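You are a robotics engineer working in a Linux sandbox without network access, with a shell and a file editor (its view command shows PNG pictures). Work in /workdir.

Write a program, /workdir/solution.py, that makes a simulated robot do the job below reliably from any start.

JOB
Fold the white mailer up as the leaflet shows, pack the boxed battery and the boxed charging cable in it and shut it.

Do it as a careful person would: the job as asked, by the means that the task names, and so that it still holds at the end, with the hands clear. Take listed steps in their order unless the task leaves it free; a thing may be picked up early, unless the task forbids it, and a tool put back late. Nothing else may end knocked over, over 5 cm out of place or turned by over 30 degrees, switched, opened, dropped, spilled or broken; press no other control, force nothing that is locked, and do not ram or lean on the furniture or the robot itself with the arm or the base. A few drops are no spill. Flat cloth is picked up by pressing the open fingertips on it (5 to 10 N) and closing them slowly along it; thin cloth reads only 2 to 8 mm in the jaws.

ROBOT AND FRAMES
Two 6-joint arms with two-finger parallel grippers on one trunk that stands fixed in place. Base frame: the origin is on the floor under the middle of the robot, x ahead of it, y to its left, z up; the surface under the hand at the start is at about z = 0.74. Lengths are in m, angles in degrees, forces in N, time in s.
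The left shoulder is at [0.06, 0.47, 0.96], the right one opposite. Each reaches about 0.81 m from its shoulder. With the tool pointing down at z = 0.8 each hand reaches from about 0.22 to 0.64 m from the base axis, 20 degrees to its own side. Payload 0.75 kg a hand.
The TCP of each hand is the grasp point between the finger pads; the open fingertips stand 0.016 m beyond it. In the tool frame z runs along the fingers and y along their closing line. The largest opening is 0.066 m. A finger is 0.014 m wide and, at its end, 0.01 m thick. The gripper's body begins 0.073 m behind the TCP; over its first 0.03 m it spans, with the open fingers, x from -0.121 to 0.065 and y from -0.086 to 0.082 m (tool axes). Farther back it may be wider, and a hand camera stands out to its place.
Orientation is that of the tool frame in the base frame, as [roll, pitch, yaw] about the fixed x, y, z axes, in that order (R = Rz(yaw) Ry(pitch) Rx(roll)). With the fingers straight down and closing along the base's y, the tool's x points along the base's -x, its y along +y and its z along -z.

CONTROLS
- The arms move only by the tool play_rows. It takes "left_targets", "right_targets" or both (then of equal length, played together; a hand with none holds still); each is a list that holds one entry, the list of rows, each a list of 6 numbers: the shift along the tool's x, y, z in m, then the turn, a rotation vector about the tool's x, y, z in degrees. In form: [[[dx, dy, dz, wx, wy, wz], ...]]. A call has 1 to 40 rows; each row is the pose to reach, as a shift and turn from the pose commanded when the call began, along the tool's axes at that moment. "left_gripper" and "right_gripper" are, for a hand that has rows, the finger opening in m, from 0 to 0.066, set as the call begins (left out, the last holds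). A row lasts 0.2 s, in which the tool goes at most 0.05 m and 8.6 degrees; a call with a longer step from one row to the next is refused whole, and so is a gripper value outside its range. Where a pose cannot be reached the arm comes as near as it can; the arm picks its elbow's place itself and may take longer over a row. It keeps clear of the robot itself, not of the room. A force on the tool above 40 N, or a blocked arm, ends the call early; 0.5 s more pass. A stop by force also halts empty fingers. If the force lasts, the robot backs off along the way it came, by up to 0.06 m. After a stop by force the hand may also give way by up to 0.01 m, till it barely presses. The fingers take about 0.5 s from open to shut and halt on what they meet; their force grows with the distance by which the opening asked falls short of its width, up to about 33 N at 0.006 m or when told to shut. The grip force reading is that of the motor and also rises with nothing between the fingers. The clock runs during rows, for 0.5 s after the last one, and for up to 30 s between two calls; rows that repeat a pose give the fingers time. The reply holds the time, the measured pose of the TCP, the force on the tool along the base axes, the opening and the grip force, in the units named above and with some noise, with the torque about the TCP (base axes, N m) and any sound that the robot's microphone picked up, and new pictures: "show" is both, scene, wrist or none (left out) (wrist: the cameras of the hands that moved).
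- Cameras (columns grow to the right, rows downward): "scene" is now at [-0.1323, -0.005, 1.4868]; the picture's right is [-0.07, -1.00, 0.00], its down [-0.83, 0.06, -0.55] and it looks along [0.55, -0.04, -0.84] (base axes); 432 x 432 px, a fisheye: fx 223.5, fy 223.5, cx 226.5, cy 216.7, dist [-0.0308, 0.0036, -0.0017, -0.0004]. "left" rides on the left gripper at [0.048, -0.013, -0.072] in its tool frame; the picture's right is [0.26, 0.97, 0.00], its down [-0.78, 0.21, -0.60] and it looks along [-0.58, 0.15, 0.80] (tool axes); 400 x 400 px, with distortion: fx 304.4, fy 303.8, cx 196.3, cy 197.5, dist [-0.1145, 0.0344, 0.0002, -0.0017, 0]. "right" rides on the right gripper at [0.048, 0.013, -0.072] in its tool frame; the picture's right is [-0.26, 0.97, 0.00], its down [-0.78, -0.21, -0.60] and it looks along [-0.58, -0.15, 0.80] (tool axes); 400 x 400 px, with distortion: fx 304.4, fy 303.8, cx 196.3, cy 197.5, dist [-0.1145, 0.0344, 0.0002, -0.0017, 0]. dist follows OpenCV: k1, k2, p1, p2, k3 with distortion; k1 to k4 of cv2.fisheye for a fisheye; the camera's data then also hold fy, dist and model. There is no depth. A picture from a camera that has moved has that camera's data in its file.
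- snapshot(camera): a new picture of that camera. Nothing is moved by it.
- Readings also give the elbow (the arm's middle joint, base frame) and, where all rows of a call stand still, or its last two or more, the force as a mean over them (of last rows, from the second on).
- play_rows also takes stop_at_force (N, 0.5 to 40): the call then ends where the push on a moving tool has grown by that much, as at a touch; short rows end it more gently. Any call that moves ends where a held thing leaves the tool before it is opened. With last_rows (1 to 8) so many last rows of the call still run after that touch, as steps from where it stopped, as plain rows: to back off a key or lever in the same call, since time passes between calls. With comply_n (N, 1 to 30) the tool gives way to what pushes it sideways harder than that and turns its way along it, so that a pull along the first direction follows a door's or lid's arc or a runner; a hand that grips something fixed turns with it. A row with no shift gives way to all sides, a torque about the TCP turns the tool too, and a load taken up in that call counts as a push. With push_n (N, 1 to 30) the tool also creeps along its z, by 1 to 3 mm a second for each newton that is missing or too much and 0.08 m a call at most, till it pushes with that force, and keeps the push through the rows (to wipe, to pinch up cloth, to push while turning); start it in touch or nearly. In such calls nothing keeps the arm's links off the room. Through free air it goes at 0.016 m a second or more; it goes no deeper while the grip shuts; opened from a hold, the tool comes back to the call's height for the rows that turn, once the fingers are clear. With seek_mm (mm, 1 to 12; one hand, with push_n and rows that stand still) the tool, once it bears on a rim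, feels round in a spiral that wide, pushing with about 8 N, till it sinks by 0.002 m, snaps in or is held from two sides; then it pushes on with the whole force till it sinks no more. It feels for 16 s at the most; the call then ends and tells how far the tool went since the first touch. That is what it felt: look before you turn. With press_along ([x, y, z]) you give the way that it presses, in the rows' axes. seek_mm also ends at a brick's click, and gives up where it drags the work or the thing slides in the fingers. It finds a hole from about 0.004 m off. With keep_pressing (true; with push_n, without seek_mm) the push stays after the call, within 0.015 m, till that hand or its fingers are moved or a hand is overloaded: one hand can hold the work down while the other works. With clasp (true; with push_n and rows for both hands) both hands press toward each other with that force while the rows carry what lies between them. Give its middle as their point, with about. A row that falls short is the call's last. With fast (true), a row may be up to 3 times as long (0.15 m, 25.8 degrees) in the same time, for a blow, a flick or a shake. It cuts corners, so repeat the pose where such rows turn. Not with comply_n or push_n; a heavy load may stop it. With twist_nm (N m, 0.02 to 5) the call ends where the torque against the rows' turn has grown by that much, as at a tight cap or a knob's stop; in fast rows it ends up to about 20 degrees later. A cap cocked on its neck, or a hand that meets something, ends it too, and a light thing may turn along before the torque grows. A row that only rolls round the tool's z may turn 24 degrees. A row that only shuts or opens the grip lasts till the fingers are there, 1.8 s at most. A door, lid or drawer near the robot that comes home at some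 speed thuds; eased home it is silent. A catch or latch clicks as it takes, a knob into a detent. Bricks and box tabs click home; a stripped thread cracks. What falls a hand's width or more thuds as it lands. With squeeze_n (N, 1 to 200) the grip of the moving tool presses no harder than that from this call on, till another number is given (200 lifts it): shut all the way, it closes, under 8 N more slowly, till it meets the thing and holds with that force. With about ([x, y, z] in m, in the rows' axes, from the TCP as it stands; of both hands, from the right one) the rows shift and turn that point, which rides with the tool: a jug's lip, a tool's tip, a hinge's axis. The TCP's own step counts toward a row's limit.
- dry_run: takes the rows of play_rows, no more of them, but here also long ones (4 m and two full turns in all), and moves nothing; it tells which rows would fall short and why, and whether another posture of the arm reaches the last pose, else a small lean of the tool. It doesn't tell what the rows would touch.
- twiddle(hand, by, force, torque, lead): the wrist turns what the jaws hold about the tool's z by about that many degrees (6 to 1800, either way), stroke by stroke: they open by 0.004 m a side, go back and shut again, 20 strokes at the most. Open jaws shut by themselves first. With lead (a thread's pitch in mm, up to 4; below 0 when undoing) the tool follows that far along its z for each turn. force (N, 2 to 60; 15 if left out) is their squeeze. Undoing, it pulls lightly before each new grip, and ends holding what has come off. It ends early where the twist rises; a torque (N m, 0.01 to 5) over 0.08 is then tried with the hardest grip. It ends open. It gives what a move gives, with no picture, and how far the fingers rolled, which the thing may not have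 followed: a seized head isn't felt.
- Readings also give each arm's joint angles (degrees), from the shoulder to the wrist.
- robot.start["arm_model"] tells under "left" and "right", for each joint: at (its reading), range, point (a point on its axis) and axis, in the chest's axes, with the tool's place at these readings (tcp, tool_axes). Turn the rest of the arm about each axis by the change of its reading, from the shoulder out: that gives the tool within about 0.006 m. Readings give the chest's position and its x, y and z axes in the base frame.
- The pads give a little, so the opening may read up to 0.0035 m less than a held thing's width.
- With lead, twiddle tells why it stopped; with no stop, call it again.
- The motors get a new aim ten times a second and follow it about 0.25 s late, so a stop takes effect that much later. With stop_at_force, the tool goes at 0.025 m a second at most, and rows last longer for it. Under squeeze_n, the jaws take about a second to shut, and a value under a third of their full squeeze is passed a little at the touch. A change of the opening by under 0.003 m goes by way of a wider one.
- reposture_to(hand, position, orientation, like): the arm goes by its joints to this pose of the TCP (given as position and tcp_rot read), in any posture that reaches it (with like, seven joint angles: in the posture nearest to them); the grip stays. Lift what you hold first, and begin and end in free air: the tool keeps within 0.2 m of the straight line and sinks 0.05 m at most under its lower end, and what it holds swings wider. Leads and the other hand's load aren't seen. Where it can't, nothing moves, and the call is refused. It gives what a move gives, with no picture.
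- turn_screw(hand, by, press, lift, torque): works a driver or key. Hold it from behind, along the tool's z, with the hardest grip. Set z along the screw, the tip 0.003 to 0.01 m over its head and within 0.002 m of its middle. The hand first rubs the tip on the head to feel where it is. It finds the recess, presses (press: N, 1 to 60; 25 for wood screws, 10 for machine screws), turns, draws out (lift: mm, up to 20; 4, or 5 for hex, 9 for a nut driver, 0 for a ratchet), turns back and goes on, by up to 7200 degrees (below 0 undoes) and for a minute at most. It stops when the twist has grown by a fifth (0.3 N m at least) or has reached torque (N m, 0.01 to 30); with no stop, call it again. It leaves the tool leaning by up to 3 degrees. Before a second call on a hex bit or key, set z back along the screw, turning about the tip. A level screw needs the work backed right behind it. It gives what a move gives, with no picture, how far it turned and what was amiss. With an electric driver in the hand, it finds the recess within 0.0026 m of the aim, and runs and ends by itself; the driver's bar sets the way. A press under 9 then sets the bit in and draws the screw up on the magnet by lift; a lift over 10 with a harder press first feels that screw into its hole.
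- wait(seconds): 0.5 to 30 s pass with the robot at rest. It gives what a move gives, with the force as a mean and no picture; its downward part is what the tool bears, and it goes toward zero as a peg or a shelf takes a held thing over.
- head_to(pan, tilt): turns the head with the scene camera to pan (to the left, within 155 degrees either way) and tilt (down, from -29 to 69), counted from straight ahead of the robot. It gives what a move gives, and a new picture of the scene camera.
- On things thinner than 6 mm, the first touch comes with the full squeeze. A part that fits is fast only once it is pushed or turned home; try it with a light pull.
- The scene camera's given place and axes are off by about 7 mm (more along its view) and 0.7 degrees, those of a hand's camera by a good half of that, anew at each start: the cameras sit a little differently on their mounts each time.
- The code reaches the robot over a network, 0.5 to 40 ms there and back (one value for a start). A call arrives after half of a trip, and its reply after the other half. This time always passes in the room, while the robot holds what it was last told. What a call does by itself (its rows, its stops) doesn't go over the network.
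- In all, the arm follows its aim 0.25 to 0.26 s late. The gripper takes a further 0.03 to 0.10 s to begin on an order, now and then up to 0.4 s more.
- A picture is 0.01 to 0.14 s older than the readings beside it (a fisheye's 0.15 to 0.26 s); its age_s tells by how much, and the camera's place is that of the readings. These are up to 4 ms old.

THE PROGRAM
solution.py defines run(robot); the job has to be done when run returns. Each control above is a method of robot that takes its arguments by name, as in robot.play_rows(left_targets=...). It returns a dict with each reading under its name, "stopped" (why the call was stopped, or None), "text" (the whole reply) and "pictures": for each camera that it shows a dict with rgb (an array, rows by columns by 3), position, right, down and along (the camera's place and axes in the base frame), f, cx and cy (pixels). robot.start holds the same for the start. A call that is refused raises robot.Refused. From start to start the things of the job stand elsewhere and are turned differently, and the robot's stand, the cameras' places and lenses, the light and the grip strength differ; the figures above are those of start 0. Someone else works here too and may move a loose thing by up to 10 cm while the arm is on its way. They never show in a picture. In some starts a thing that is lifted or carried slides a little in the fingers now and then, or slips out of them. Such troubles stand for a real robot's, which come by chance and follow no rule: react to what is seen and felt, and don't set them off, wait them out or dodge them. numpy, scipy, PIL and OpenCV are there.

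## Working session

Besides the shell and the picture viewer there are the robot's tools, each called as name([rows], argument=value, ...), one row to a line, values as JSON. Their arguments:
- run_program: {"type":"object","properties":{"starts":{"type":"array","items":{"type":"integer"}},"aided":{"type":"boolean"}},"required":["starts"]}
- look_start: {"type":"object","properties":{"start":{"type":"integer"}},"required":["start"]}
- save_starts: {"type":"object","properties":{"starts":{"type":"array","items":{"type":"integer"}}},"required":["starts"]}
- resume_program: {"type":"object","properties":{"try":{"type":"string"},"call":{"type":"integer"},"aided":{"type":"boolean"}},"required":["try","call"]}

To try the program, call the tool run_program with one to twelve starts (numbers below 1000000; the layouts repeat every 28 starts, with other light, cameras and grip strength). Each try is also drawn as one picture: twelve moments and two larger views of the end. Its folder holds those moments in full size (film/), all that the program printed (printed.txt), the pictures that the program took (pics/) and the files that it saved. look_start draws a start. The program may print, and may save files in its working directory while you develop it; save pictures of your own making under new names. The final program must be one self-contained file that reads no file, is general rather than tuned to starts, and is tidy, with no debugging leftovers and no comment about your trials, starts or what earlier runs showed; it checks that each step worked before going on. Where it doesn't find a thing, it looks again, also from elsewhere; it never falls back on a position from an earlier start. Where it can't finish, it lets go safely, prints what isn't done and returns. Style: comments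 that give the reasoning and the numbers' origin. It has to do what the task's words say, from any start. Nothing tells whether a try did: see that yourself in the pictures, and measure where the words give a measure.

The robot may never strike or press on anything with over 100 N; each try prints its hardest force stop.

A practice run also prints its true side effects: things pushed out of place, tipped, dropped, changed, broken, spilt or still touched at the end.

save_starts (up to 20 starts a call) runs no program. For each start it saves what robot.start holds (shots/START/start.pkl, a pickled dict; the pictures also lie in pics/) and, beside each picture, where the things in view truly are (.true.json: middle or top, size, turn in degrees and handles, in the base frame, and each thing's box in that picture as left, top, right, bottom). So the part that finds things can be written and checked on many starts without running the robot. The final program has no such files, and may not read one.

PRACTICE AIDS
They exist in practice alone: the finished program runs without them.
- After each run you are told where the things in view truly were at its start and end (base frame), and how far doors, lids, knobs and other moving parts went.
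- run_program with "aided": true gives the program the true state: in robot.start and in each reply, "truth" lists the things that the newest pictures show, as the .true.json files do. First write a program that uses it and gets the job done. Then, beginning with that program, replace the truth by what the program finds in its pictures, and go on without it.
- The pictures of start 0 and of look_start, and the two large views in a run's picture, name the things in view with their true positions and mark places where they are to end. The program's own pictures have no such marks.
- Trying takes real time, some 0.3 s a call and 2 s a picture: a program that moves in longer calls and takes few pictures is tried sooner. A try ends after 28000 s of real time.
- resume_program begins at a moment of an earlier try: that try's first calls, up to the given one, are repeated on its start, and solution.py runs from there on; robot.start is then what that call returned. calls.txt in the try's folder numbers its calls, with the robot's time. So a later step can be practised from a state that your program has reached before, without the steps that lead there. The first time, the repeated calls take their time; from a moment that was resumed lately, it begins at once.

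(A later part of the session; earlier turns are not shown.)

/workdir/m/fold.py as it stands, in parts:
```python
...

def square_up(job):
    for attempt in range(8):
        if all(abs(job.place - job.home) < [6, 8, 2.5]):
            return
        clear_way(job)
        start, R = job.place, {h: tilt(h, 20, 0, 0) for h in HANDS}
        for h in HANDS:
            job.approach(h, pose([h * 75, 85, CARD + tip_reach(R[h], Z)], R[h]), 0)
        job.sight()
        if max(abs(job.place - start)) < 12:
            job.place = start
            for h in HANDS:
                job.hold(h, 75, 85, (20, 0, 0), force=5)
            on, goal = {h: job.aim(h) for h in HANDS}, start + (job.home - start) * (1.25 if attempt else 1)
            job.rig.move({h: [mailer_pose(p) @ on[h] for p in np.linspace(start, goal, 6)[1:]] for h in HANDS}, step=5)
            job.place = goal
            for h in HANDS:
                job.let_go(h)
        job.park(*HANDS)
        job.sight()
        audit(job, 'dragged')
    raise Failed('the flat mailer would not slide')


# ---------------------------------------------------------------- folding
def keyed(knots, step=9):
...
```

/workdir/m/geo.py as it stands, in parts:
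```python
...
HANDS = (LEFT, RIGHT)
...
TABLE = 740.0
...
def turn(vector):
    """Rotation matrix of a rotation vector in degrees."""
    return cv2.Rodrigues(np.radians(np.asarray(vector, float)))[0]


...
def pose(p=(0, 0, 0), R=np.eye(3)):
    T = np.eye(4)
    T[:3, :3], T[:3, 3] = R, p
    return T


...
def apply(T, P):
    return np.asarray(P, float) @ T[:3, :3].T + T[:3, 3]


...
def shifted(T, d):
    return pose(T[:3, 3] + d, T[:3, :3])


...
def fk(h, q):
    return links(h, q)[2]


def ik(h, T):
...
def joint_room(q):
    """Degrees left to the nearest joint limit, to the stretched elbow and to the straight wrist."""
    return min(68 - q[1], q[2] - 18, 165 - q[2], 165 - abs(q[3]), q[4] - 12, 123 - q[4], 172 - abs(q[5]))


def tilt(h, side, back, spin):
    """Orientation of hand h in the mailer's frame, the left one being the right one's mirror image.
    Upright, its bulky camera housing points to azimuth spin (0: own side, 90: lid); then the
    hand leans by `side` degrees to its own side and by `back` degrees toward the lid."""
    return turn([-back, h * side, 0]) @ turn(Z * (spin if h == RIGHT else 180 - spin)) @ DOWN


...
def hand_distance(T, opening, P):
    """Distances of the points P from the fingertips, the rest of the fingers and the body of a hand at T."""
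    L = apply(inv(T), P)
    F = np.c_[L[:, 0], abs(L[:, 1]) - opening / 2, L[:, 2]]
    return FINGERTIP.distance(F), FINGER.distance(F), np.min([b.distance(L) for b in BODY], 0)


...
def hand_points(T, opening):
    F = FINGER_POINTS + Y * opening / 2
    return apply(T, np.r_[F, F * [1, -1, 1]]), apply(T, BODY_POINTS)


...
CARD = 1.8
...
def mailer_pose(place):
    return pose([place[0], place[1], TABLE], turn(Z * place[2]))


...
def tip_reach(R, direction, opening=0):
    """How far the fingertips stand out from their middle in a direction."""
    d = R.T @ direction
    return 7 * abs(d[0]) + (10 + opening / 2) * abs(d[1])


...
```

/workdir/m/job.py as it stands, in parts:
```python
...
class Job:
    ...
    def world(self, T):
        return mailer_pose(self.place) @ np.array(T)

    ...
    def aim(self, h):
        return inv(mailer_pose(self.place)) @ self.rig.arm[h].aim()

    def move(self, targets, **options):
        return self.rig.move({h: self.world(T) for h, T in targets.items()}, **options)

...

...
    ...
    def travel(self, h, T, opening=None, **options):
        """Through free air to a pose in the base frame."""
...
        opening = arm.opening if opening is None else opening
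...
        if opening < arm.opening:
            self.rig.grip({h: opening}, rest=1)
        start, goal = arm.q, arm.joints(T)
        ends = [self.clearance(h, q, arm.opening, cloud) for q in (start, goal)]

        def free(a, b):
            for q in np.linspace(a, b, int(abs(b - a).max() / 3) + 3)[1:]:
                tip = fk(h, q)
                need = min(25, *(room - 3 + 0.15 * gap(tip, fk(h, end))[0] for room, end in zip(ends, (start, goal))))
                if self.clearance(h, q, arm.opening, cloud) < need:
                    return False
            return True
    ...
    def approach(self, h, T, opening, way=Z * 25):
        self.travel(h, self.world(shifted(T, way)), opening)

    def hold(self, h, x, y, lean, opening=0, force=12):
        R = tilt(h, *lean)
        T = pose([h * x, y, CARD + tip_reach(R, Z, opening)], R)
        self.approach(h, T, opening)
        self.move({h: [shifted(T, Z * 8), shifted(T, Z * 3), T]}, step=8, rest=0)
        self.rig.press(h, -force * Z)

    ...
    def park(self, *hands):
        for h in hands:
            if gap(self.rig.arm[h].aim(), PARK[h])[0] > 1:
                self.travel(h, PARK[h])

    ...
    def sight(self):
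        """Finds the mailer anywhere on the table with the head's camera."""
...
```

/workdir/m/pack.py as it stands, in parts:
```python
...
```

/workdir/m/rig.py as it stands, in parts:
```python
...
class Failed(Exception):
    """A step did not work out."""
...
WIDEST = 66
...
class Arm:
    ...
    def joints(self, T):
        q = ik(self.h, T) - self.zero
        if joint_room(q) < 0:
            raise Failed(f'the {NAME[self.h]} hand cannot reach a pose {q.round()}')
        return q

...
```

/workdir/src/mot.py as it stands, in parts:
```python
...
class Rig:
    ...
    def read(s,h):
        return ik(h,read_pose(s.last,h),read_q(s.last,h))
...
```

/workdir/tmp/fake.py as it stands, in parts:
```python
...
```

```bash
    """knots: angle, radius, the hand's three tilt angles"""
    _, hinge, away, _ = PANELS[name]
    return [leading(tilt(h, *lean), hinge + across * abs(np.cross(away, Z)) + radius * (away * cos(angle) + Z * sin(angle))
                    + CARD / 2 * (away * sin(angle) - Z * cos(angle)) - Z * sink, -away) for angle, radius, *lean in keyed(knots)]


def catch_edge(job, h, name, across, length, lean):
    """Puts the finger on the table before a flat panel's edge and presses it against that edge."""
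    def at(angle, radius, sink):
        return lifting(job, h, name, across, [(angle, length + radius, *lean)], sink)[0]
    job.approach(h, at(0, 8, 0), 0, Z * 15)
    job.move({h: at(0, 8, 4)}, step=5)
    sink = at(0, 8, 0)[2, 3] - job.where(h)[2, 3] + 1
    job.move({h: [at(0, 8, sink), at(0, -7, sink)]}, step=3)
    job.move({h: [at(a, -7, sink) for a in (11, 22, 33, 44)]}, step=6, rest=3)
    audit(job, f'pass1 {name} sink {sink:.1f}', h)
    job.move({h: [at(36, 8, sink), at(18, 9, sink), at(0, 7, sink - 1), at(0, -6, sink - 1)]}, step=6)
    return sink - 1


def pinching(folds, name, x, y, pitch, flip):
    """Pose of a hand that holds a panel at this point of the flat blank, its fingers lying in the panel's plane."""
    z = -np.array([np.sign(x) * cos(pitch), sin(pitch), 0])
    return frames(folds)[name] @ pose([x, y, CARD / 2], np.c_[np.cross(Z * flip, z), Z * flip, z])


def pinch(job, h, T, opening, squeeze=200):
    """Shuts the fingers on a panel and tells whether they hold it."""
    job.approach(h, T, opening, -T[:3, 2] * 45)
    job.move({h: T}, step=7)
    job.rig.grip({h: 0}, squeeze_n=squeeze)
    audit(job, f'pinch w{job.rig.width(h):.1f}', -h)
    if job.rig.width(h) < 0.4:
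        unpinch(job, h)
        return False
    return True


def unpinch(job, h):
    job.rig.grip({h: 26}, squeeze_n=200)
    job.let_go(h, -job.aim(h)[:3, 2] * 45)


def swept(name, angles):
    return [{name: float(a) + 0.1} for a in angles]


def raise_front(job):
    h = LEFT
    job.look(h)
    job.hold(RIGHT, 57, 44, (25, 15, 211), 56)
    for _ in range(4):
        job.look(h, swept('front', range(0, 100, 5)))
        if job.folds['front'] > 72:
            return
        sink = catch_edge(job, h, 'front', -45, 58, (5, 12, 0))
        job.move({h: lifting(job, h, 'front', -45, [(0, 50, 5, 12, 0), (45, 50, 10, 5, 0), (75, 44, 15, -4, 3)], sink)}, step=5, rest=0)
        over = [(75, 44, 15, -4, 3), (110, 44, 22, -2, 3), (152, 46, 29, 2, 3)]
        job.move({h: lifting(job, h, 'front', -45, over)}, step=6)
        job.rig.wait(6)
        audit(job, 'front peak', h)
        job.move({h: lifting(job, h, 'front', -45, over[:0:-1] + [(62, 48, 15, -4, 3)])}, step=8)
        job.folds['front'] = 86
        job.let_go(h, np.array([0, -10, 40]))
    raise Failed('the front wall would not come up')


def raise_back_ear(job):
    h, ear = LEFT, ('back ear', LEFT)
    for _ in range(3):
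        sink = catch_edge(job, h, ear, 76, 48.6, (-5, -8, 95))
        job.move({h: lifting(job, h, ear, 76, [(0, 41, -5, -8, 95), (45, 41, 3, -5, 100), (75, 35, 12, -3, 105),
                                               (112, 36, 24, -1, 110)], sink)}, step=4.5)
        job.rig.wait(5)
        job.move({h: lifting(job, h, ear, 76, [(112, 36, 24, -1, 110), (40, 40, 20, -1, 110)], sink)}, step=8)
        job.folds[ear] = 62
        job.let_go(h, np.array([-20, 0, 40]))
        job.look(h, swept(ear, range(0, 90, 5)))
        if job.folds[ear] > 48:
            job.let_go(RIGHT)
            return
    raise Failed('an ear of the back wall would not come up')


def raise_back(job):
    h, ear = LEFT, ('back ear', LEFT)

    def path(*knots):
        return [pinching({'back': wall, ear: angle}, ear, -88.4 - 28, 53.6 + 46, pitch, -1) for wall, angle, pitch in keyed(knots, 7)]
    over = [(70, 28, 41), (105, -40, 40), (163, -70, 29)]
    for _ in range(3):
        job.hold(RIGHT, 180, 0, (24, 0, 0), WIDEST, 17)
        wall = job.folds.get('back', 0)
        start = (wall, job.folds[ear], np.interp(wall, (0, 70), (23, 41)))
        if pinch(job, h, path(start)[0], 26, 15):
            job.move({h: path(start, *(knot for knot in over if knot[0] > wall))}, step=5)
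            job.rig.wait(6)
            audit(job, 'back peak', RIGHT)
            job.move({h: path(*over[:0:-1], (93, 10, 41))}, step=5)
            job.folds.update({'back': 87, ear: -12})
            unpinch(job, h)
        job.let_go(RIGHT)
        job.park(RIGHT)
        job.look(h, swept('back', range(0, 100, 4)))
        if job.folds['back'] > 78:
            return
    raise Failed('the back wall would not come up')


def hold_front(job, h):
    T = pose([h * 52, -53.6, 38], tilt(h, 30, 0, 0))
    for _ in range(3):
        if pinch(job, h, shifted(T, -Y * 46 * cos(job.folds['front'])), 30):
            job.move({h: T}, step=2)
            job.folds['front'] = 89
            return
        job.look(h)
    raise Failed('the fingers missed the front wall')


def overfold(job, h, name, path, peak, way_in, way_out):
    """Pushes a panel past its place, holds it there till the crease has set and lets it come back."""
    start = min(job.folds.get(name, 0), 0) - 22
    job.approach(h, path(start), 0, way_in)
    job.move({h: [path(a) for a, in keyed([[start], [peak]], 10)]}, step=7)
    job.rig.wait(5)
    audit(job, f'peak {name}', h, -h)
    job.move({h: [path(a) for a, in keyed([[peak], [66]], 10)]}, step=10, rest=0)
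    job.move({h: shifted(job.aim(h), way_out)})
    job.folds[name] = 88


def fold_ears(job, h):
    for wall, sign, along, up, first, last, peak in (('back', 1, 35, 33, (52, -14, 155), (52, -19, 153), 160),
                                                     ('front', -1, 36, 27, (39, -1, 65), (44, -1, 66), 154)):
        ear = (wall + ' ear', h)

        def path(a):
            R = tilt(h, *np.add(first, np.subtract(last, first) * max(a, 0) / 147))
            return pushing({wall: np.interp(a, (0, 90), (job.folds[wall], 92)), ear: a}, ear, h * (88.4 + along), sign * (53.6 + up), R)
        overfold(job, h, ear, path, peak, np.array([h * 15, 0, 20]), np.array([h * 25, 0, 25]))


def side(h, outer, top, inner):
    return {('outer', h): outer, ('top', h): top, ('inner', h): inner}


def polar(h, angle, radius, y):
    return np.array([h * (90.7 + radius * cos(angle)), y, CARD / 2 + radius * sin(angle)])


def raise_side(job, h):
    def sweep(*knots):
        return [leading(tilt(h, *lean), polar(h, a, r, -8), -h * X) for a, r, *lean in keyed(knots)[1:]]
    end = ('inner', h)
    sink = catch_edge(job, h, end, -8, 56.4, (-8, -8, 90))
    job.move({h: lifting(job, h, end, -8, [(0, 50, -8, -8, 90), (25, 50, 4, -4, 90), (45, 47, 19, 0, 90), (62, 39, 32, 0, 90)], sink)},
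             step=5)
    job.move({h: sweep((23, 88, 32, 0, 90), (60, 88, 36, 0, 88), (108, 88, 44, -4, 82))}, step=8)
    job.rig.wait(4)
    audit(job, 'side peak', h)
    job.move({h: sweep((108, 88, 44, -4, 82), (54, 92, 34, 0, 88), (42, 122, 30, 0, 90))}, step=12)
    job.folds.update(side(h, 49, 6, 14))


def nudge_back(job, h):
    def path(*angles):
        return [pushing({'back': a}, ('wing', h), h * 114, 185, tilt(h, 35, 8, 175)) for a, in keyed(np.c_[list(angles)], 4)]
    job.approach(h, path(72)[0], 0, np.array([h * 15, 5, 10]))
    job.move({h: path(72, 97)}, step=6, rest=3)
    job.move({h: path(97, 76)}, step=8)
    job.folds['back'] = 88


def roll_in(job, h):
    def lead(x, z, lean, opening=0):
        return leading(tilt(h, lean, -3, -90), np.array([h * x, -4, z]), -h * X, opening)

    def arc(opening, *knots):
        return [leading(tilt(h, lean, -3, -90), polar(h, a, r, -4), -h * X, opening) for a, r, lean in keyed(knots)]

    def astride(x, z, lean, opening=0):
        return pose([h * (x - opening / 2 * cos(lean)), -4, z + opening / 2 * sin(lean)], tilt(h, lean, -3, -90))

    def push(inward, down):
        return {h: mailer_pose(job.place)[:3, :3] @ [-h * inward, 0, -down]}
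    rig, wide = job.rig, 42
    job.approach(h, lead(170, 40, 14), 0, np.array([h * 8, 0, 30]))
    job.move({h: lead(170, 40, 14)}, rest=0)
    job.move({h: arc(0, (30, 74, 14), (60, 70, 15), (94, 68, 8))}, step=6)
    job.move({h: lead(82, 66, 0)}, step=2, push=push(5, 4), rest=4)
    job.move({h: lead(79, 61, -8)}, step=2, push=push(4, 8), rest=4)
    job.move({h: lead(79, 60, -8)}, step=2, push=push(2, 10), rest=22)
    audit(job, 'stroke', h)
    job.move({h: lead(79, 61, -5)}, push=push(0, 0))
    job.move({h: [lead(95, 75, 0), lead(120, 105, 10)]}, step=6)
    job.move({h: lead(122, 88, 19, wide)}, grip={h: wide}, step=8, rest=2)
    job.move({h: arc(wide, (66, 76, 19), (80, 69, 19), (115, 66, 19))}, step=5)
    job.move({h: [astride(91, 40, 15, wide), astride(91, 19, 3, wide)]}, step=3, push=push(2, 0))
    audit(job, 'astride', h)
    job.move({h: astride(88, 18, 0)}, step=4, push=push(0, 0))
    rig.grip({h: 0}, squeeze_n=200)
    audit(job, f'shut w{rig.width(h):.1f}', h)
    rig.grip({h: 0}, rest=6, squeeze_n=3)
    job.move({h: astride(88, 14, 0)}, push=push(0, 4), step=1, rest=3)
    rig.grip({h: 24}, squeeze_n=200)
    job.move({h: [astride(88, 20, 0), astride(88, 110, 0)]}, push=push(0, 0))
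    job.folds.update(side(h, 90, 90, 90))


def fold_side(job, h):
    states = [side(h, 90, 90, 90)] + [side(h, outer, top, inner) for outer in (0, 15, 30, 40, 50, 60)
                                      for top, inner in ((0, 0), (5, 15), (5, 35), (55, 15), (55, 35), (55, 60))]
    hold_front(job, -h)
    for attempt in range(5):
        job.look(h, states, 170)
        outer = job.folds['outer', h]
        if outer > 80:
            job.folds.update({(name, h): 90 for name in ('outer', 'top', 'inner', 'front ear', 'back ear')})
            unpinch(job, -h)
            job.park(-h)
            job.look(h)
            return
        if outer < 30:
            fold_ears(job, h)
            raise_side(job, h)
        else:
            if job.folds['back ear', -h] != 90 if ('back ear', -h) in job.folds else True:
                nudge_back(job, h)
            roll_in(job, h)
    raise Failed(f'the {NAME[h]} side wall would not lock')


# ---------------------------------------------------------------- shutting
def tuck_grip(job, h, lid, tuck):
    return pinching({'back': job.folds['back'], 'lid': lid, 'tuck': tuck}, 'tuck', h * 35, 215.5 + 24, 76, h)


def hold_tuck(job, h):
    for _ in range(3):
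        if pinch(job, h, tuck_grip(job, h, job.folds.get('lid', 0), job.folds.get('tuck', 0)), 50):
            return
        job.look(h)
    raise Failed('the fingers missed the tuck flap')


def fold_wing(job, h):
    wing = ('wing', h)

    def path(a):
        R = tilt(h, *np.add((48, 20, 178), np.array((12, -35, -7)) * max(a, 0) / 160))
        return pushing({'back': job.folds['back'], wing: a}, wing, h * (82.3 + 36), 111.6 + 60, R)
    for _ in range(4):
        job.look(h, swept(wing, range(0, 100, 10)))
        if job.folds[wing] > 65:
            job.park(h)
            return
        job.park(h)
        hold_tuck(job, -h)
        overfold(job, h, wing, path, 162, np.array([h * 30, 5, 15]), np.array([h * 25, 0, 10]))
        unpinch(job, -h)
        job.park(-h)
    raise Failed(f'the {NAME[h]} wing would not stay folded')


def bend_tuck(job):
    h = RIGHT
    for _ in range(3):
        hold_tuck(job, h)
        start = job.folds.get('tuck', 0)
        job.rig.press(h, -6 * Z)
        job.move({h: [tuck_grip(job, h, lid, tuck) for tuck, lid in keyed([(start, 0), (100, -8)], 6)]}, step=7)
        job.rig.wait(5)
        audit(job, 'tuck peak', h, -h)
        job.move({h: [tuck_grip(job, h, lid, tuck) for tuck, lid in keyed([(100, -8), (60, 0)], 6)]}, step=7, push={h: 0 * Z})
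        job.folds['tuck'] = 52
        unpinch(job, h)
        job.look(h, swept('tuck', range(0, 80, 10)))
        if job.folds['tuck'] > 35:
            return
    raise Failed('the tuck flap would not stay bent')


def shut_lid(job):
    h, wide = RIGHT, 43

    def hand(lean):
        R = turn(X * -lean) @ tilt(h, 16, 0, 180)
        return R, R[:, 1] * np.sign(-R[1, 1]), 7 * R[:, 0] * np.sign(R[2, 0])

    def on_tuck(lid, tuck, lean):
        (R, forward, up), edge = hand(lean), 10 * (lid + tuck + lean < 90)
        p = on_panel({'back': 86, 'lid': lid + 4, 'tuck': tuck}, 'tuck', 5, 215.5 + 30 + edge)[0]
        return pose(p - forward * (wide / 2 + edge) + up, R)

    def on_lid(lid, lean, x):
        R, forward, up = hand(lean)
        return pose(on_panel({'back': 86, 'lid': lid + 4}, 'lid', x, 215.5 - 40)[0] + forward * wide / 2 + up, R)
    path = [on_tuck(*knot[1:]) for knot in keyed([(0, -3, 32, -10), (20, -3, 52, -8), (55, 5, 85, 0), (83, 30, 95, 0),
                                                  (107, 47, 110, 0), (131, 66, 112, -18)], 6)]
    job.approach(h, path[0], wide, Z * 8)
    job.move({h: path}, step=5.5)
    audit(job, 'lid 66', h)
    job.move({h: [on_lid(*knot) for knot in keyed([(66, -18, 5), (76, -2, 5), (90, -2, 25)], 3)]}, step=4)
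    job.rig.press(h, -5 * Z)
    job.rig.wait(8)
    audit(job, 'pressed', h)
    job.let_go(h, Z * 60)
    job.folds.update({'lid': 94, 'tuck': 86})
    job.look(h, swept('lid', range(0, 100, 5)))
    if job.folds['lid'] < 86:
        raise Failed('the lid did not stay shut')
E
cat > m/pack.py <<'E'


# ---------------------------------------------------------------- packing
TABLE_GRID = np.arange(190, 700, 3.), np.arange(-620, 620, 3.)


def grasp(h):
    return pose([0, 0, 4.5], tilt(h, 0, -12, -90))


def grasp_at(job, h, place):
    """The better of the two ways round in which the hand can take a box that lies at this place."""
    cloud = job.cloud()

    def merit(T):
        return min(job.clearance(h, ik(h, shifted(T, Z * z)) - job.rig.arm[h].zero, WIDEST, cloud, False) for z in (0, 90))
    return max((mailer_pose(place + [0, 0, a]) @ grasp(h) for a in (0, 180)), key=lambda T: min(merit(T), 20) + joint_room(ik(h, T)) / 10)


def sight_item(job, item, ruled_out=()):
    for view in job.scenes():
        score, place = item.find(view, *TABLE_GRID, ruled_out)
        say('sight', item.name, round(score, 2), place)
        if score > 0.12:
            item.place = place
            return
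    raise Failed(f'the {item.name} is not to be seen')


def pick(job, item):
    rig, h, ruled_out = job.rig, item.side, []
    for _ in range(6):
        job.park(*HANDS)
        sight_item(job, item, ruled_out)
        for height in (90, 40, 40, 40):
            before = item.place
            job.travel(h, shifted(grasp_at(job, h, before), Z * height), WIDEST)
            item.place = item.measure(rig.view(h), before)
            if item.place is None:
                ruled_out = ruled_out[-1:] + [before]
                break
            if height == 40 and np.hypot(*(item.place - before)[:2]) < 6 and abs(wrap(item.place[2] - before[2], 180)) < 6:
                T = min((mailer_pose(item.place + [0, 0, a]) @ grasp(h) for a in (0, 180)), key=lambda T: gap(T, rig.tip(h))[1])
                rig.move({h: [shifted(T, Z * 30), T]}, step=8)
                rig.grip({h: 0}, squeeze_n=25)
                say('width', item.name, rig.width(h))
                if holds(job, item):
                    item.place = None
                    rig.move({h: shifted(T, Z * 28)}, step=8)
                    return
                release(job, item)
                break
    raise Failed(f'the {item.name} could not be picked up')


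def holds(job, item):
    return -4 < job.rig.width(item.side) - item.size[0] < 2


def release(job, item, opening=WIDEST):
    job.rig.grip({item.side: opening}, squeeze_n=200)
    job.let_go(item.side, Z * 45)


def work_area(job):
    """Points that the blank passes on its way to its working place, and those of the fingers that lift the side flaps."""
    blank = np.concatenate(list(PANEL_POINTS.values()))
    fingers = [(h * x, y, 0) for h in HANDS for x in (225, 245) for y in (-25, -8, 10)]
    return np.concatenate([apply(mailer_pose(p), blank) for p in np.linspace(job.place, job.home, 5)]
                          + [apply(mailer_pose(job.home), fingers)])


def free_spot(job, item):
    xs, ys = np.arange(0, 850, 4), np.arange(-550, 550, 4)
    wood = np.uint8(card_map(job.scene(), xs, ys) < -0.3)
    own = apply(mailer_pose(item.place), item.corners[:4] * 1.35)
    cv2.fillPoly(wood, [np.int32((own[:, :2] - [xs[0], ys[0]])[:, ::-1] / 4)], 1)
    wood = cv2.morphologyEx(wood, cv2.MORPH_CLOSE, np.ones((3, 3)))
    for x, y, _ in work_area(job):
        cv2.circle(wood, (int((y - ys[0]) / 4), int((x - xs[0]) / 4)), 3, 0, -1)
    room = 4 * cv2.distanceTransform(wood, cv2.DIST_L2, 5)
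    merit = np.minimum(room, 75) - 0.1 * np.hypot(xs[:, None] - item.place[0], ys - item.place[1])
    merit[~np.outer((xs > 290) & (xs < 520), -item.side * ys > 200)] = -np.inf
    i, j = np.unravel_index(merit.argmax(), merit.shape)
    say('spot', item.name, xs[i], ys[j], room[i, j])
    return np.array([xs[i], ys[j], -90.])


def clear_way(job):
    for item in job.items:
        for _ in range(4):
            job.park(*HANDS)
            sight_item(job, item)
            local = abs(apply(inv(mailer_pose(item.place)), work_area(job))[:, :2]) - item.size[:2] / 2
            if np.hypot(*np.maximum(local, 0).T).min() > 14:
                break
            h, spot = item.side, free_spot(job, item)
            pick(job, item)
            T = grasp_at(job, h, spot)
            job.travel(h, shifted(T, Z * 28))
            job.rig.move({h: T}, step=8)
            release(job, item)
            item.place = spot
        else:
            raise Failed(f'the {item.name} stays in the way')


def pack(job, item, x):
    rig, h = job.rig, item.side
    job.look(h)
    for _ in range(4):
        pick(job, item)
        T = shifted(grasp(h), [h * x, 2.5, CARD])
        job.travel(h, job.world(shifted(T, [h * (190 - x), -20, 28])))
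        job.move({h: [shifted(T, [h * (190 - x), -20, 80]), shifted(T, [0, -6, 80])]}, step=20)
        view = rig.view(h)
        audit_held(job, item, view)
        if not holds(job, item):
            release(job, item)
            continue
        job.move({h: [shifted(T, Z * 60), shifted(T, Z * 8), T]}, step=7)
        rig.grip({h: item.size[0] + 7}, squeeze_n=200)
        job.move({h: shifted(T, [0, -3, 26])}, step=7)
        if item.name == 'battery':
            rig.grip({h: 0})
            job.move({h: [shifted(T, [-h * 46, -3, 26]), shifted(T, [-h * 46, 0, 2]), shifted(T, [-h * 8, 0, 2]),
                          shifted(T, [-h * 13, 0, 4])]}, step=6)
        job.move({h: shifted(T, [0, -10, 95])})
        rig.grip({h: WIDEST})
        item.place = item.measure(rig.view(h), job.place, CARD)
        audit(job, 'packed', h)
        job.park(h)
        return
    raise Failed(f'the {item.name} did not get into the mailer')


STEPS = [('finding the mailer', set_up), ('laying the mailer straight', square_up), ('front wall', raise_front),
         ('back ear', raise_back_ear), ('back wall', raise_back),
         ('left side', lambda job: fold_side(job, LEFT)), ('right side', lambda job: fold_side(job, RIGHT)),
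         ('battery', lambda job: pack(job, job.items[0], 20)), ('cable', lambda job: pack(job, job.items[1], 24)),
         ('right wing', lambda job: fold_wing(job, RIGHT)), ('left wing', lambda job: fold_wing(job, LEFT)),
         ('tuck', bend_tuck), ('lid', shut_lid), ('park', lambda job: job.park(*HANDS))]
E
python3 - <<'E'
s=open('/workdir/m/job.py').read()
a=s.index('    def clearance'); b=s.index('        if opening < arm.opening')
s=s[:a]+'''    def cloud(self):
        F = frames(self.folds)
        return np.concatenate([apply(mailer_pose(self.place) @ F[name], P) for name, P in PANEL_POINTS.items()])

    def clearance(self, h, q, opening, cloud, high=True):
        T = fk(h, q + self.rig.arm[h].zero)
        fingers, body = hand_points(T, opening)
        P = np.r_[fingers, body]
        other = np.concatenate(hand_points(self.rig.arm[-h].aim(), self.rig.arm[-h].opening))
        return min(np.min(hand_distance(T, opening, cloud)), np.min(hand_distance(T, opening, other)) - 3,
                   fingers[:, 2].min() - TABLE if high else np.inf, body[:, 2].min() - TABLE - 10,
                   np.maximum(P[:, 0] - 172, P[:, 2] - 826).min() + 8,
                   (630 + 0.3 * np.clip(P[:, 2] - TABLE, 0, None) - P[:, 0]).min(), 10 * joint_room(q) + 20)

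    def travel(self, h, T, opening=None, **options):
        """Through free air to a pose in the base frame."""
        arm = self.rig.arm[h]
        opening = arm.opening if opening is None else opening
        cloud = np.concatenate([self.cloud()] + [item.faces()[1] for item in self.items if item.place is not None])
'''+s[b:]
open('/workdir/m/job.py','w').write(s)
E
cat > m/dev.py <<'E'


import pickle,traceback,time
LOG=[]; TRUTH={}; SEEN={}; LOOKS=[]; DEV=dict(adopt=False,first=0,last=99,resume=None,audit=True)
def say(*a):
    np.set_printoptions(precision=1,suppress=True,linewidth=250)
    open('out.txt','a').write(' '.join(str(x) for x in a).replace('np.float64','').replace('np.float32','').replace('array','')+'\n')
def note_call(rig,name,r):
    rig.n=getattr(rig,'n',0)+1
    if 'truth' in r and r.get('pictures'): TRUTH['last']=parse_truth(r['truth'])
    LOG.append(dict(n=rig.n,name=name,r={k:v for k,v in r.items() if k!='pictures'},arm={h:dict(a.__dict__) for h,a in rig.arm.items()}))
    extra=[l[:110] for l in r['text'].split('\n') if l.strip() and not l.startswith(('left_','right_','time','chest','head ','taken','stops so far')) and 'joints allow' not in l]
    if extra: say('call',rig.n,extra)
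def flat(o):
    if type(o).__name__ in CLS: return ('@obj',type(o).__name__,flat(o.__dict__))
    if isinstance(o,dict): return {k:flat(v) for k,v in o.items()}
    if isinstance(o,list): return [flat(v) for v in o]
    return o
CLS=('Job','Rig','Arm','View','Item')
def unflat(o):
    if isinstance(o,tuple) and len(o)==3 and isinstance(o[0],str) and o[0]=='@obj':
        x=object.__new__(globals()[o[1]]); x.__dict__.update(unflat(o[2])); return x
    if isinstance(o,dict): return {k:unflat(v) for k,v in o.items()}
    if isinstance(o,list): return [unflat(v) for v in o]
    return o
def ckpt(job,name):
    rb=job.rig.robot; job.rig.robot=None; job.rig.last={k:v for k,v in job.rig.last.items() if k!='pictures'}
    pickle.dump(flat(job),open(f'ck_{name}.pkl','wb')); job.rig.robot=rb
def restore(robot,path):
    job=unflat(pickle.load(open('/workdir/runs/'+path,'rb'))); job.rig.robot=robot; return job
TN={'front wall':'front','back wall':'back','lid':'lid','tuck flap':'tuck','white mailer':'floor','boxed battery':'battery','boxed charging cable':'cable'}
for _s in HANDS:
    for _a,_b in (('front ear','front ear'),('back ear','back ear'),('lid wing','wing'),('outer wall','outer'),('wall top','top'),('inner wall','inner')): TN[NAME[_s]+' '+_a]=(_b,_s)
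def short(n): return n if isinstance(n,str) else NAME[n[1]][0].upper()+''.join(w[0] for w in n[0].split())
def fmt(folds): return ' '.join(f'{short(n)}={a:.0f}' for n,a in folds.items() if abs(a)>0.9 or n in SEEN)
def parse_truth(things): return {TN.get(x['name'].replace('white mailer ',''),x['name']):x for x in things}
def true_state(job,t):
    folds={n:t[n]['now'] for n in PANELS if n in t and 'now' in t[n]}
    TRUTH.setdefault('folds',{}).update(folds); allf={**job.folds,**TRUTH['folds']}; F=frames(allf)
    known=[n for n in folds if n in ('front','back','lid','tuck') and (PANELS[n][0]=='floor' or PANELS[n][0] in folds) or n[0]=='outer']
    A=np.array([apply(F[n],PANELS[n][1]) for n in known]+([[0,0,0]] if 'floor' in t else []))
    Bw=np.array([t[n]['pivot'] for n in known]+([t['floor']['centre']] if 'floor' in t else []))*1000
    if len(A)<2: return None,folds,allf
    f=lambda x:np.r_[(apply(mailer_pose(x),A)-Bw)[:,:2].ravel(),(x[2]-t['floor']['yaw'])*2 if 'floor' in t else 0]
    p=least_squares(f,job.place).x
    if not hasattr(job,'bias'): job.bias=job.place-p; say('bias',job.bias); job.bias[2]=0
    return p+job.bias,folds,allf
def gather(job,cams,t=None):
    t=dict(t or {})
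    for c in cams:
        r=job.rig.robot.snapshot(camera=c); job.rig.n+=1; t.update(parse_truth(r.get('truth',[])))
    return t
def aided(job): return 'truth' in job.rig.robot.start
def audit(job,tag,*hands):
    if not aided(job): return say('A',job.rig.n,tag)
    t=gather(job,[NAME[h] for h in hands]+['scene']); p,folds,allf=true_state(job,t)
    new={n:a for n,a in folds.items() if abs(a-SEEN.get(n,999 if abs(a)>1 else 0))>1.5}; SEEN.update(new)
    e=[(job.where(h)[:3,3]-job.aim(h)[:3,3]).round() for h in hands[:1]]
    its=[(i.name,apply(inv(mailer_pose(job.place)),np.array(t[i.name]['centre'])*1000+[*job.bias[:2],0]),round(wrap(t[i.name]['yaw']-job.place[2],180))) for i in job.items if i.name in t and tag=='packed']
    say('T',job.rig.n,tag,'off',None if p is None else p-job.place,*e,*(['tilt',t['floor']['tilt']] if t.get('floor',{}).get('tilt') else []),fmt(new),*its)
def keep(view): return dict(rgb=view.rgb.astype(np.uint8),K=view.K,dist=view.dist,fisheye=view.fisheye,camera=view.camera)
def audit_look(job,h,view,guesses,loose,found):
    rec=dict(kind='look',n=job.rig.n,h=h,view=keep(view),place=job.place,folds=dict(job.folds),guesses=guesses,loose=loose,arm={k:(job.rig.tip(k),job.rig.width(k)) for k in HANDS}); LOOKS.append(rec)
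    q=found and f'share {found[2].share:.2f} n {len(found[2].index)} doubt {max(found[2].doubt[:3]):.1f}'
    if not aided(job): say('L',job.rig.n,q,found and found[0]-job.place,found and fmt(found[1])); return found
    p,folds,allf=true_state(job,gather(job,['scene'],TRUTH['last'])); rec.update(tplace=p,tfolds=allf)
    if p is None: p=job.place
    say('L',job.rig.n,q,'moved',p-job.place,'err',found and found[0]-p,found and ' '.join(f'{short(n)}={allf.get(n,0):.0f}/{a:.0f}' for n,a in found[1].items() if abs(a-allf.get(n,0))>2 or n in guesses[0]))
    if DEV['adopt']: return p,{n:(90 if a==90 and abs(allf.get(n,0)-90)<5 else allf.get(n,a)) for n,a in {**job.folds,**guesses[0]}.items()},Fit(0,np.zeros(3),1,0,0,0)
    return found
def true_item(item):
    t=TRUTH.get('last',{}).get(item.name)
    return t and np.r_[np.array(t['centre'][:2])*1000,t['yaw']]+DEV['job'].bias
def audit_item(item,view,score,place,fit):
    t=true_item(item); LOOKS.append(dict(kind='item',n=DEV['job'].rig.n,name=item.name,view=keep(view),place=place,tplace=t))
    e=place+(fit.x if fit else 0)-(0 if t is None else t); e[2]=wrap(e[2],180)
    say('I',DEV['job'].rig.n,item.name,f'score {score:.2f}',fit and f'share {fit.share:.2f} n {len(fit.index)} doubt {fit.doubt}','at' if t is None else 'err',e)
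def audit_held(job,item,view):
    t=TRUTH.get('last',{}).get(item.name); h=item.side
    LOOKS.append(dict(kind='held',n=job.rig.n,name=item.name,view=keep(view),tip=job.rig.tip(h),truth=t,bias=getattr(job,'bias',0)))
    say('H',job.rig.n,item.name,'w',round(job.rig.width(h),1),t and (apply(grasp(h)@inv(job.rig.tip(h)),np.array(t['centre'])*1000+[*job.bias[:2],0]),t.get('tilt')))
def check_hands(rig,paths,grip):
    worst=999
    for i in range(0,max(map(len,paths.values()))):
        T={h:fk(h,(paths[h][min(i,len(paths[h])-1)][0] if h in paths else rig.arm[h].q)+rig.arm[h].zero) for h in HANDS}
        if gap(T[LEFT],T[RIGHT])[0]>400: continue
        w={h:(grip or {}).get(h,rig.arm[h].opening) for h in HANDS}
        worst=min(worst,*(np.min(hand_distance(T[h],w[h],np.concatenate(hand_points(T[-h],w[-h])))) for h in HANDS))
    if worst<18: say('HANDS',rig.n+1,round(worst))
def run(robot):
    t0=time.time()
    try:
        job=DEV['job']=restore(robot,DEV['resume']) if DEV['resume'] else Job(robot)
        for k,(title,step) in enumerate(STEPS):
            if DEV['first']<=k<=DEV['last']:
                if k: ckpt(job,k)
                say('==',k,title,'call',getattr(job.rig,'n',0),'t',job.rig.last['time_s'],'real',round(time.time()-t0)); step(job)
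        audit(job,'packed'); ckpt(job,DEV['last']+1); say('== END call',job.rig.n,'t',job.rig.last['time_s'],'real',round(time.time()-t0))
    except Exception as e: say('FAIL',repr(e)[:200],[f'{f.name}:{f.lineno}' for f in traceback.extract_tb(e.__traceback__)][1:])
    finally: pickle.dump(LOG,open('log.pkl','wb')); pickle.dump(LOOKS,open('looks.pkl','wb'))
E
cat > b.sh <<'E'
#!/bin/bash
# ./b.sh "adopt=True,first=0,last=5,resume='071_start5/ck_3.pkl'" [extra files]
cd /workdir; o="$1"; shift; cat m/geo.py m/rig.py m/eye.py m/job.py m/fold.py m/pack.py m/dev.py "$@" > solution.py; echo "DEV.update($o)" >> solution.py; python3 -m py_compile solution.py
E
cat > tmp/fake.py <<'E'
# offline: run the steps against a robot that does exactly what is asked (finds planning errors). args: start x y yaw home_x
import sys,time,pickle,glob
exec(open('/workdir/solution.py').read())
np.set_printoptions(precision=1,suppress=True,linewidth=200)
say=lambda *a:print(*a)
audit=audit_held=lambda *a,**k:None
def fcall(self,name,**args):
    self.n=getattr(self,'n',0)+1
    return {**self.last,'stopped':None}
Rig.call=fcall; Rig.read_joints=lambda self,h:self.arm[h].q; Rig.view=lambda s,h:None; Rig.width=lambda s,h:1
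holds=lambda *a:True; clear_way=lambda j:0; Job.sight=lambda s:0; Job.scenes=lambda s:[0]
Item.measure=lambda s,v,near,height=0:np.array(near,float)
def fit_mailer(view,place,folds,guesses,loose,reaches): return place,{**{n:0 for n in guesses[0]},**folds},Fit(0,np.zeros(3),1,0,0,0)
audit_look=lambda j,h,v,g,l,f:f
class R: start=pickle.load(open('/workdir/shots/5/start.pkl','rb'))
for place,home,its in eval(sys.argv[1]) if len(sys.argv)>1 else [((304,-8,-81),(345,0,-90),((323,-343,127),(296,302,161)))]:
    Item.find=lambda s,*a:(1,np.array(its[s.name=='cable'],float))
    job=Job(R); job.place=np.array(place,float); job.home=np.array(home,float); t=time.time()
    for h in HANDS: job.rig.arm[h].q=ik(h,PARK[h]); job.rig.arm[h].adopt(PARK[h],ik(h,PARK[h]))
    try:
        for title,step in STEPS[1:]: step(job)
        print(place,home,'ok',job.rig.n,round(time.time()-t,1),'s')
    except Exception as e: print(place,home,'FAIL',title,repr(e)[:200],[f'{f.name}:{f.lineno}' for f in traceback.extract_tb(e.__traceback__)][1:])
E
export OMP_NUM_THREADS=1; ./b.sh "adopt=True" && python3 tmp/fake.py
```

```text
sight battery 1 [ 323. -343.  127.]
width battery 1
sight cable 1 [296. 302. 161.]
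width cable 1
(304, -8, -81) (345, 0, -90) ok 280 18.8 s
```

```bash
cd /workdir; export OMP_NUM_THREADS=1
(python3 tmp/fake.py "[((288,27,-111),(370,0,-90),((321,-375,-117),(510,336,-18))),((351,-7,-56),(376,8,-87),((557,-361,66),(253,338,-25)))]" | grep -v "^sight\|^width" &
python3 tmp/fake.py "[((405,-83,-123),(339,-8,-93),((538,-212,123),(254,341,105))),((297,-115,-110),(358,-10,-84),((325,-464,175),(383,418,-177)))]" | grep -v "^sight\|^width"; wait)
```

```text
(405, -83, -123) (339, -8, -93) FAIL laying the mailer straight Failed('the left hand cannot reach a pose [ 44.  78.  11.  20.  87. 100.]') ['square_up:916', 'approach:831', 'travel:794', 'joints:290']
(297, -115, -110) (358, -10, -84) FAIL laying the mailer straight Failed('the left hand cannot reach a pose [ 52.  70.  27.  18.  73. 119.]') ['square_up:916', 'approach:831', 'travel:794', 'joints:290']
(288, 27, -111) (370, 0, -90) ok 280 18.4 s
(351, -7, -56) (376, 8, -87) ok 281 22.0 s
```

```bash
cd /workdir; export OMP_NUM_THREADS=1; python3 - <<'E'
s=open('m/fold.py').read()
a=s.index("        start, R = job.place"); b=s.index("            on, goal")
s=s[:a]+'''        start, lean = job.place, (22, 0, 0)

        def above(h, x, y):
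            return pose([h * x, y, CARD + tip_reach(tilt(h, *lean), Z)], tilt(h, *lean))
        spot = max([(75, 85), (120, 85), (120, 0), (175, 0)],
                   key=lambda spot: min(12, *(joint_room(ik(h, job.world(above(h, *spot)))) for h in HANDS)))
        for h in HANDS:
            job.approach(h, above(h, *spot), 0)
        job.sight()
        if max(abs(job.place - start)) < 12:
            job.place = start
            for h in HANDS:
                job.hold(h, *spot, lean, force=5)
'''+s[b:]
open('m/fold.py','w').write(s)
s=open('m/job.py').read()
s=s.replace('''        start, goal = arm.q, arm.joints(T)
''','''        start, goal = arm.q, arm.joints(T)
''')
open('m/job.py','w').write(s)
E
./b.sh "adopt=True"; (python3 tmp/fake.py "[((297,-115,-110),(358,-10,-84),((325,-464,175),(383,418,-177)))]" | grep -v "^sight\|^width" &
python3 tmp/fake.py "[((405,-83,-123),(339,-8,-93),((538,-212,123),(254,341,105)))]" | grep -v "^sight\|^width"; wait)
```

```text
(405, -83, -123) (339, -8, -93) FAIL laying the mailer straight Failed('the left hand cannot reach a pose [40. 68. 33. 22. 77. 93.]') ['square_up:926', 'hold:837', 'move:771', 'move:381', 'joints:290']
(297, -115, -110) (358, -10, -84) ok 281 21.5 s
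```

```bash
cd /workdir; export OMP_NUM_THREADS=1; cat > tmp/d9.py <<'E'
exec(open('m/geo.py').read())
np.set_printoptions(precision=0,suppress=True,linewidth=200)
P=[(405,-83,-123),(405,83,-57),(297,-115,-110),(410,-115,-124),(410,-115,-56),(288,0,-124),(288,90,-56),(288,-115,-56),(345,0,-90),(370,0,-90)]
for lean in ((22,0,0),(25,-15,0),(30,-20,0)):
  for spot in [(75, 85), (120, 85), (120, 0), (175, 0),(175,-30)]:
    out=[]
    for p in P:
        T={h:mailer_pose(p)@pose([h*spot[0],spot[1],5],tilt(h,*lean)) for h in HANDS}
        W=np.concatenate([np.concatenate(hand_points(T[h],0)) for h in HANDS])
        out.append(f"{min(joint_room(ik(h,T[h])) for h in HANDS):3.0f}/{np.maximum(W[:,0]-172,W[:,2]-826).min():3.0f}")
    print(lean,spot,*out)
E
python3 tmp/d9.py
```

```text
(22, 0, 0) (75, 85) -12/152 -12/152  -2/ 76 -12/153  -1/153  -3/ 31 -12/ 31   3/ 31  24/174  21/199
(22, 0, 0) (120, 85) -12/128 -12/128   4/ 60 -12/128   1/128  -6/  9  -6/  9   7/  9  25/174  25/199
(22, 0, 0) (120, 0)  -3/ 56  -3/ 56  -3/-11 -12/ 57  -1/ 57  -3/-36  -8/-36  11/-36  15/ 89  18/114
(22, 0, 0) (175, 0)  -6/ 26  -6/ 26   1/-11 -12/ 26   2/ 26  -6/-36  -2/-36   5/-36  14/ 89  17/114
(22, 0, 0) (175, -30)  -8/  4  -8/  4   1/-35  -6/  5   9/  5  -3/-42  -2/-42   8/-42  11/ 59  13/ 84
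(25, -15, 0) (75, 85) -13/112 -13/112  -4/ 52 -13/115  13/115   7/  4   3/  4  19/  4   4/145   7/170
(25, -15, 0) (120, 85) -13/100 -13/100 -11/ 36 -13/101  14/101   6/-15   6/-15  15/-15   2/145   5/170
(25, -15, 0) (120, 0)   1/ 29   1/ 29   6/-32   0/ 30  20/ 30  13/-53  10/-53  19/-53  -7/ 60  -4/ 85
(25, -15, 0) (175, 0)   3/ -1   3/ -1   0/-38   5/ -0  15/ -0  13/-53  11/-53  20/-53  -3/ 60  -2/ 85
(25, -15, 0) (175, -30)   5/-17   5/-17   3/-51   6/-17  17/-17  15/-53  14/-53  22/-53  -3/ 30  -3/ 55
(30, -20, 0) (75, 85) -14/ 91 -14/ 91  -3/ 45 -14/ 93  17/ 93  12/ -5  11/ -5  19/ -5  -4/137  -2/162
(30, -20, 0) (120, 85) -14/ 83 -14/ 83 -12/ 29 -14/ 84  12/ 84  13/-25  14/-25  18/-25  -2/137  -1/162
(30, -20, 0) (120, 0)  10/ 20  10/ 20   2/-40   9/ 22  19/ 22  16/-69  15/-69  22/-69  -0/ 52  -1/ 77
(30, -20, 0) (175, 0)  15/-10  15/-10   1/-52  10/ -9  17/ -9  20/-69  10/-69  24/-69   6/ 52   4/ 77
(30, -20, 0) (175, -30)  16/-27  16/-27   0/-58  15/-27  19/-27  19/-69  14/-69  25/-69   3/ 22   6/ 47
```

```bash
cd /workdir; export OMP_NUM_THREADS=1; python3 - <<'E'
s=open('m/fold.py').read()
a=s.index("def square_up"); b=s.index("# ---------------------------------------------------------------- folding")
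s=s[:a]+'''def dragging(job, h, goal):
    """The path of a fingertip that is pressed on the blank on its way to the goal."""
    def path(x, y, side, back):
        R = turn(Z * job.home[2]) @ tilt(h, side, back, 0)
        return [pose(apply(mailer_pose(p), [h * x, y, CARD + tip_reach(R, Z)]), R) for p in np.linspace(job.place, goal, 6)]

    def merit(poses):
        return min(job.clearance(h, ik(h, T) - job.rig.arm[h].zero, 0) for T in poses[::5] + [shifted(poses[0], Z * 25)])
    paths = [path(*spot, *lean) for lean in ((18, 0), (26, -12), (34, -24)) for spot in ((120, 85), (120, 0), (180, 0), (75, 85))]
    return max(paths, key=lambda poses: min(merit(poses), 40) + min(joint_room(ik(h, T)) for T in poses).clip(max=9) * 10)


def square_up(job):
    for attempt in range(8):
        if all(abs(job.place - job.home) < [6, 8, 2.5]):
            return
        clear_way(job)
        start = job.place
        goal = start + (job.home - start) * (1.25 if attempt else 1)
        paths = {h: dragging(job, h, goal) for h in HANDS}
        for h in HANDS:
            job.travel(h, shifted(paths[h][0], Z * 25), 0)
        job.sight()
        if max(abs(job.place - start)) < 12:
            job.rig.move({h: [shifted(paths[h][0], Z * z) for z in (8, 3, 0)] for h in HANDS}, step=8)
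            job.rig.move({h: paths[h][0] for h in HANDS}, push={h: -5 * Z for h in HANDS}, rest=2)
            job.rig.move({h: paths[h][1:] for h in HANDS}, step=5)
            job.rig.move({h: [paths[h][-1], shifted(paths[h][-1], Z * 25)] for h in HANDS}, push={h: 0 * Z for h in HANDS})
            job.place = goal
        job.park(*HANDS)
        job.sight()
        audit(job, 'dragged')
    raise Failed('the flat mailer would not slide')


'''+s[b:]
open('m/fold.py','w').write(s)
s=open('m/job.py').read()
a=s.index('    def clearance'); b=s.index('    def travel')
s=s[:a]+'''    def clearance(self, h, q, opening, cloud=None):
        """The hand's room to the other hand, the robot's platform, the leaflet and its joint limits.
        With a cloud of points, also to these and of the fingers to the table."""
        T = fk(h, q + self.rig.arm[h].zero)
        fingers, body = hand_points(T, opening)
        P = np.r_[fingers, body]
        other = np.concatenate(hand_points(self.rig.arm[-h].aim(), self.rig.arm[-h].opening))
        room = min(np.min(hand_distance(T, opening, other)) - 3, body[:, 2].min() - TABLE - 10,
                   np.maximum(P[:, 0] - 172, P[:, 2] - 826).min() + 8,
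                   (630 + 0.3 * np.clip(P[:, 2] - TABLE, 0, None) - P[:, 0]).min(), 10 * joint_room(q) + 20)
        return room if cloud is None else min(room, np.min(hand_distance(T, opening, cloud)), fingers[:, 2].min() - TABLE)

'''+s[b:]
open('m/job.py','w').write(s)
s=open('m/pack.py').read()
s=s.replace('''    cloud = job.cloud()

    def merit(T):
        return min(job.clearance(h, ik(h, shifted(T, Z * z)) - job.rig.arm[h].zero, WIDEST, cloud, False) for z in (0, 90))
''','''    cloud = job.cloud()

    def merit(T):
        return min(job.clearance(h, ik(h, T) - job.rig.arm[h].zero, WIDEST),
                   job.clearance(h, ik(h, shifted(T, Z * 40)) - job.rig.arm[h].zero, WIDEST, cloud))
''')
open('m/pack.py','w').write(s)
s=open('tmp/fake.py').read()
s=s.replace("STEPS[1:]","STEPS[1:int(sys.argv[2]) if len(sys.argv)>2 else 99]")
open('tmp/fake.py','w').write(s)
E
./b.sh "adopt=True"; python3 tmp/fake.py "[(p,(345,0,-90),0) for p in [(405,-83,-123),(405,83,-57),(297,-115,-110),(410,-115,-124),(410,-115,-56),(288,0,-124),(288,90,-56),(288,-115,-56),(355,0,-90),(370,0,-90)]]" 2
```

```text
(405, -83, -123) (345, 0, -90) ok 10 1.2 s
(405, 83, -57) (345, 0, -90) ok 10 1.1 s
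(297, -115, -110) (345, 0, -90) ok 10 1.2 s
(410, -115, -124) (345, 0, -90) ok 11 1.1 s
(410, -115, -56) (345, 0, -90) ok 10 1.0 s
(288, 0, -124) (345, 0, -90) ok 10 0.9 s
(288, 90, -56) (345, 0, -90) ok 10 0.9 s
(288, -115, -56) (345, 0, -90) ok 10 1.1 s
(355, 0, -90) (345, 0, -90) ok 10 0.8 s
(370, 0, -90) (345, 0, -90) ok 10 0.8 s
```

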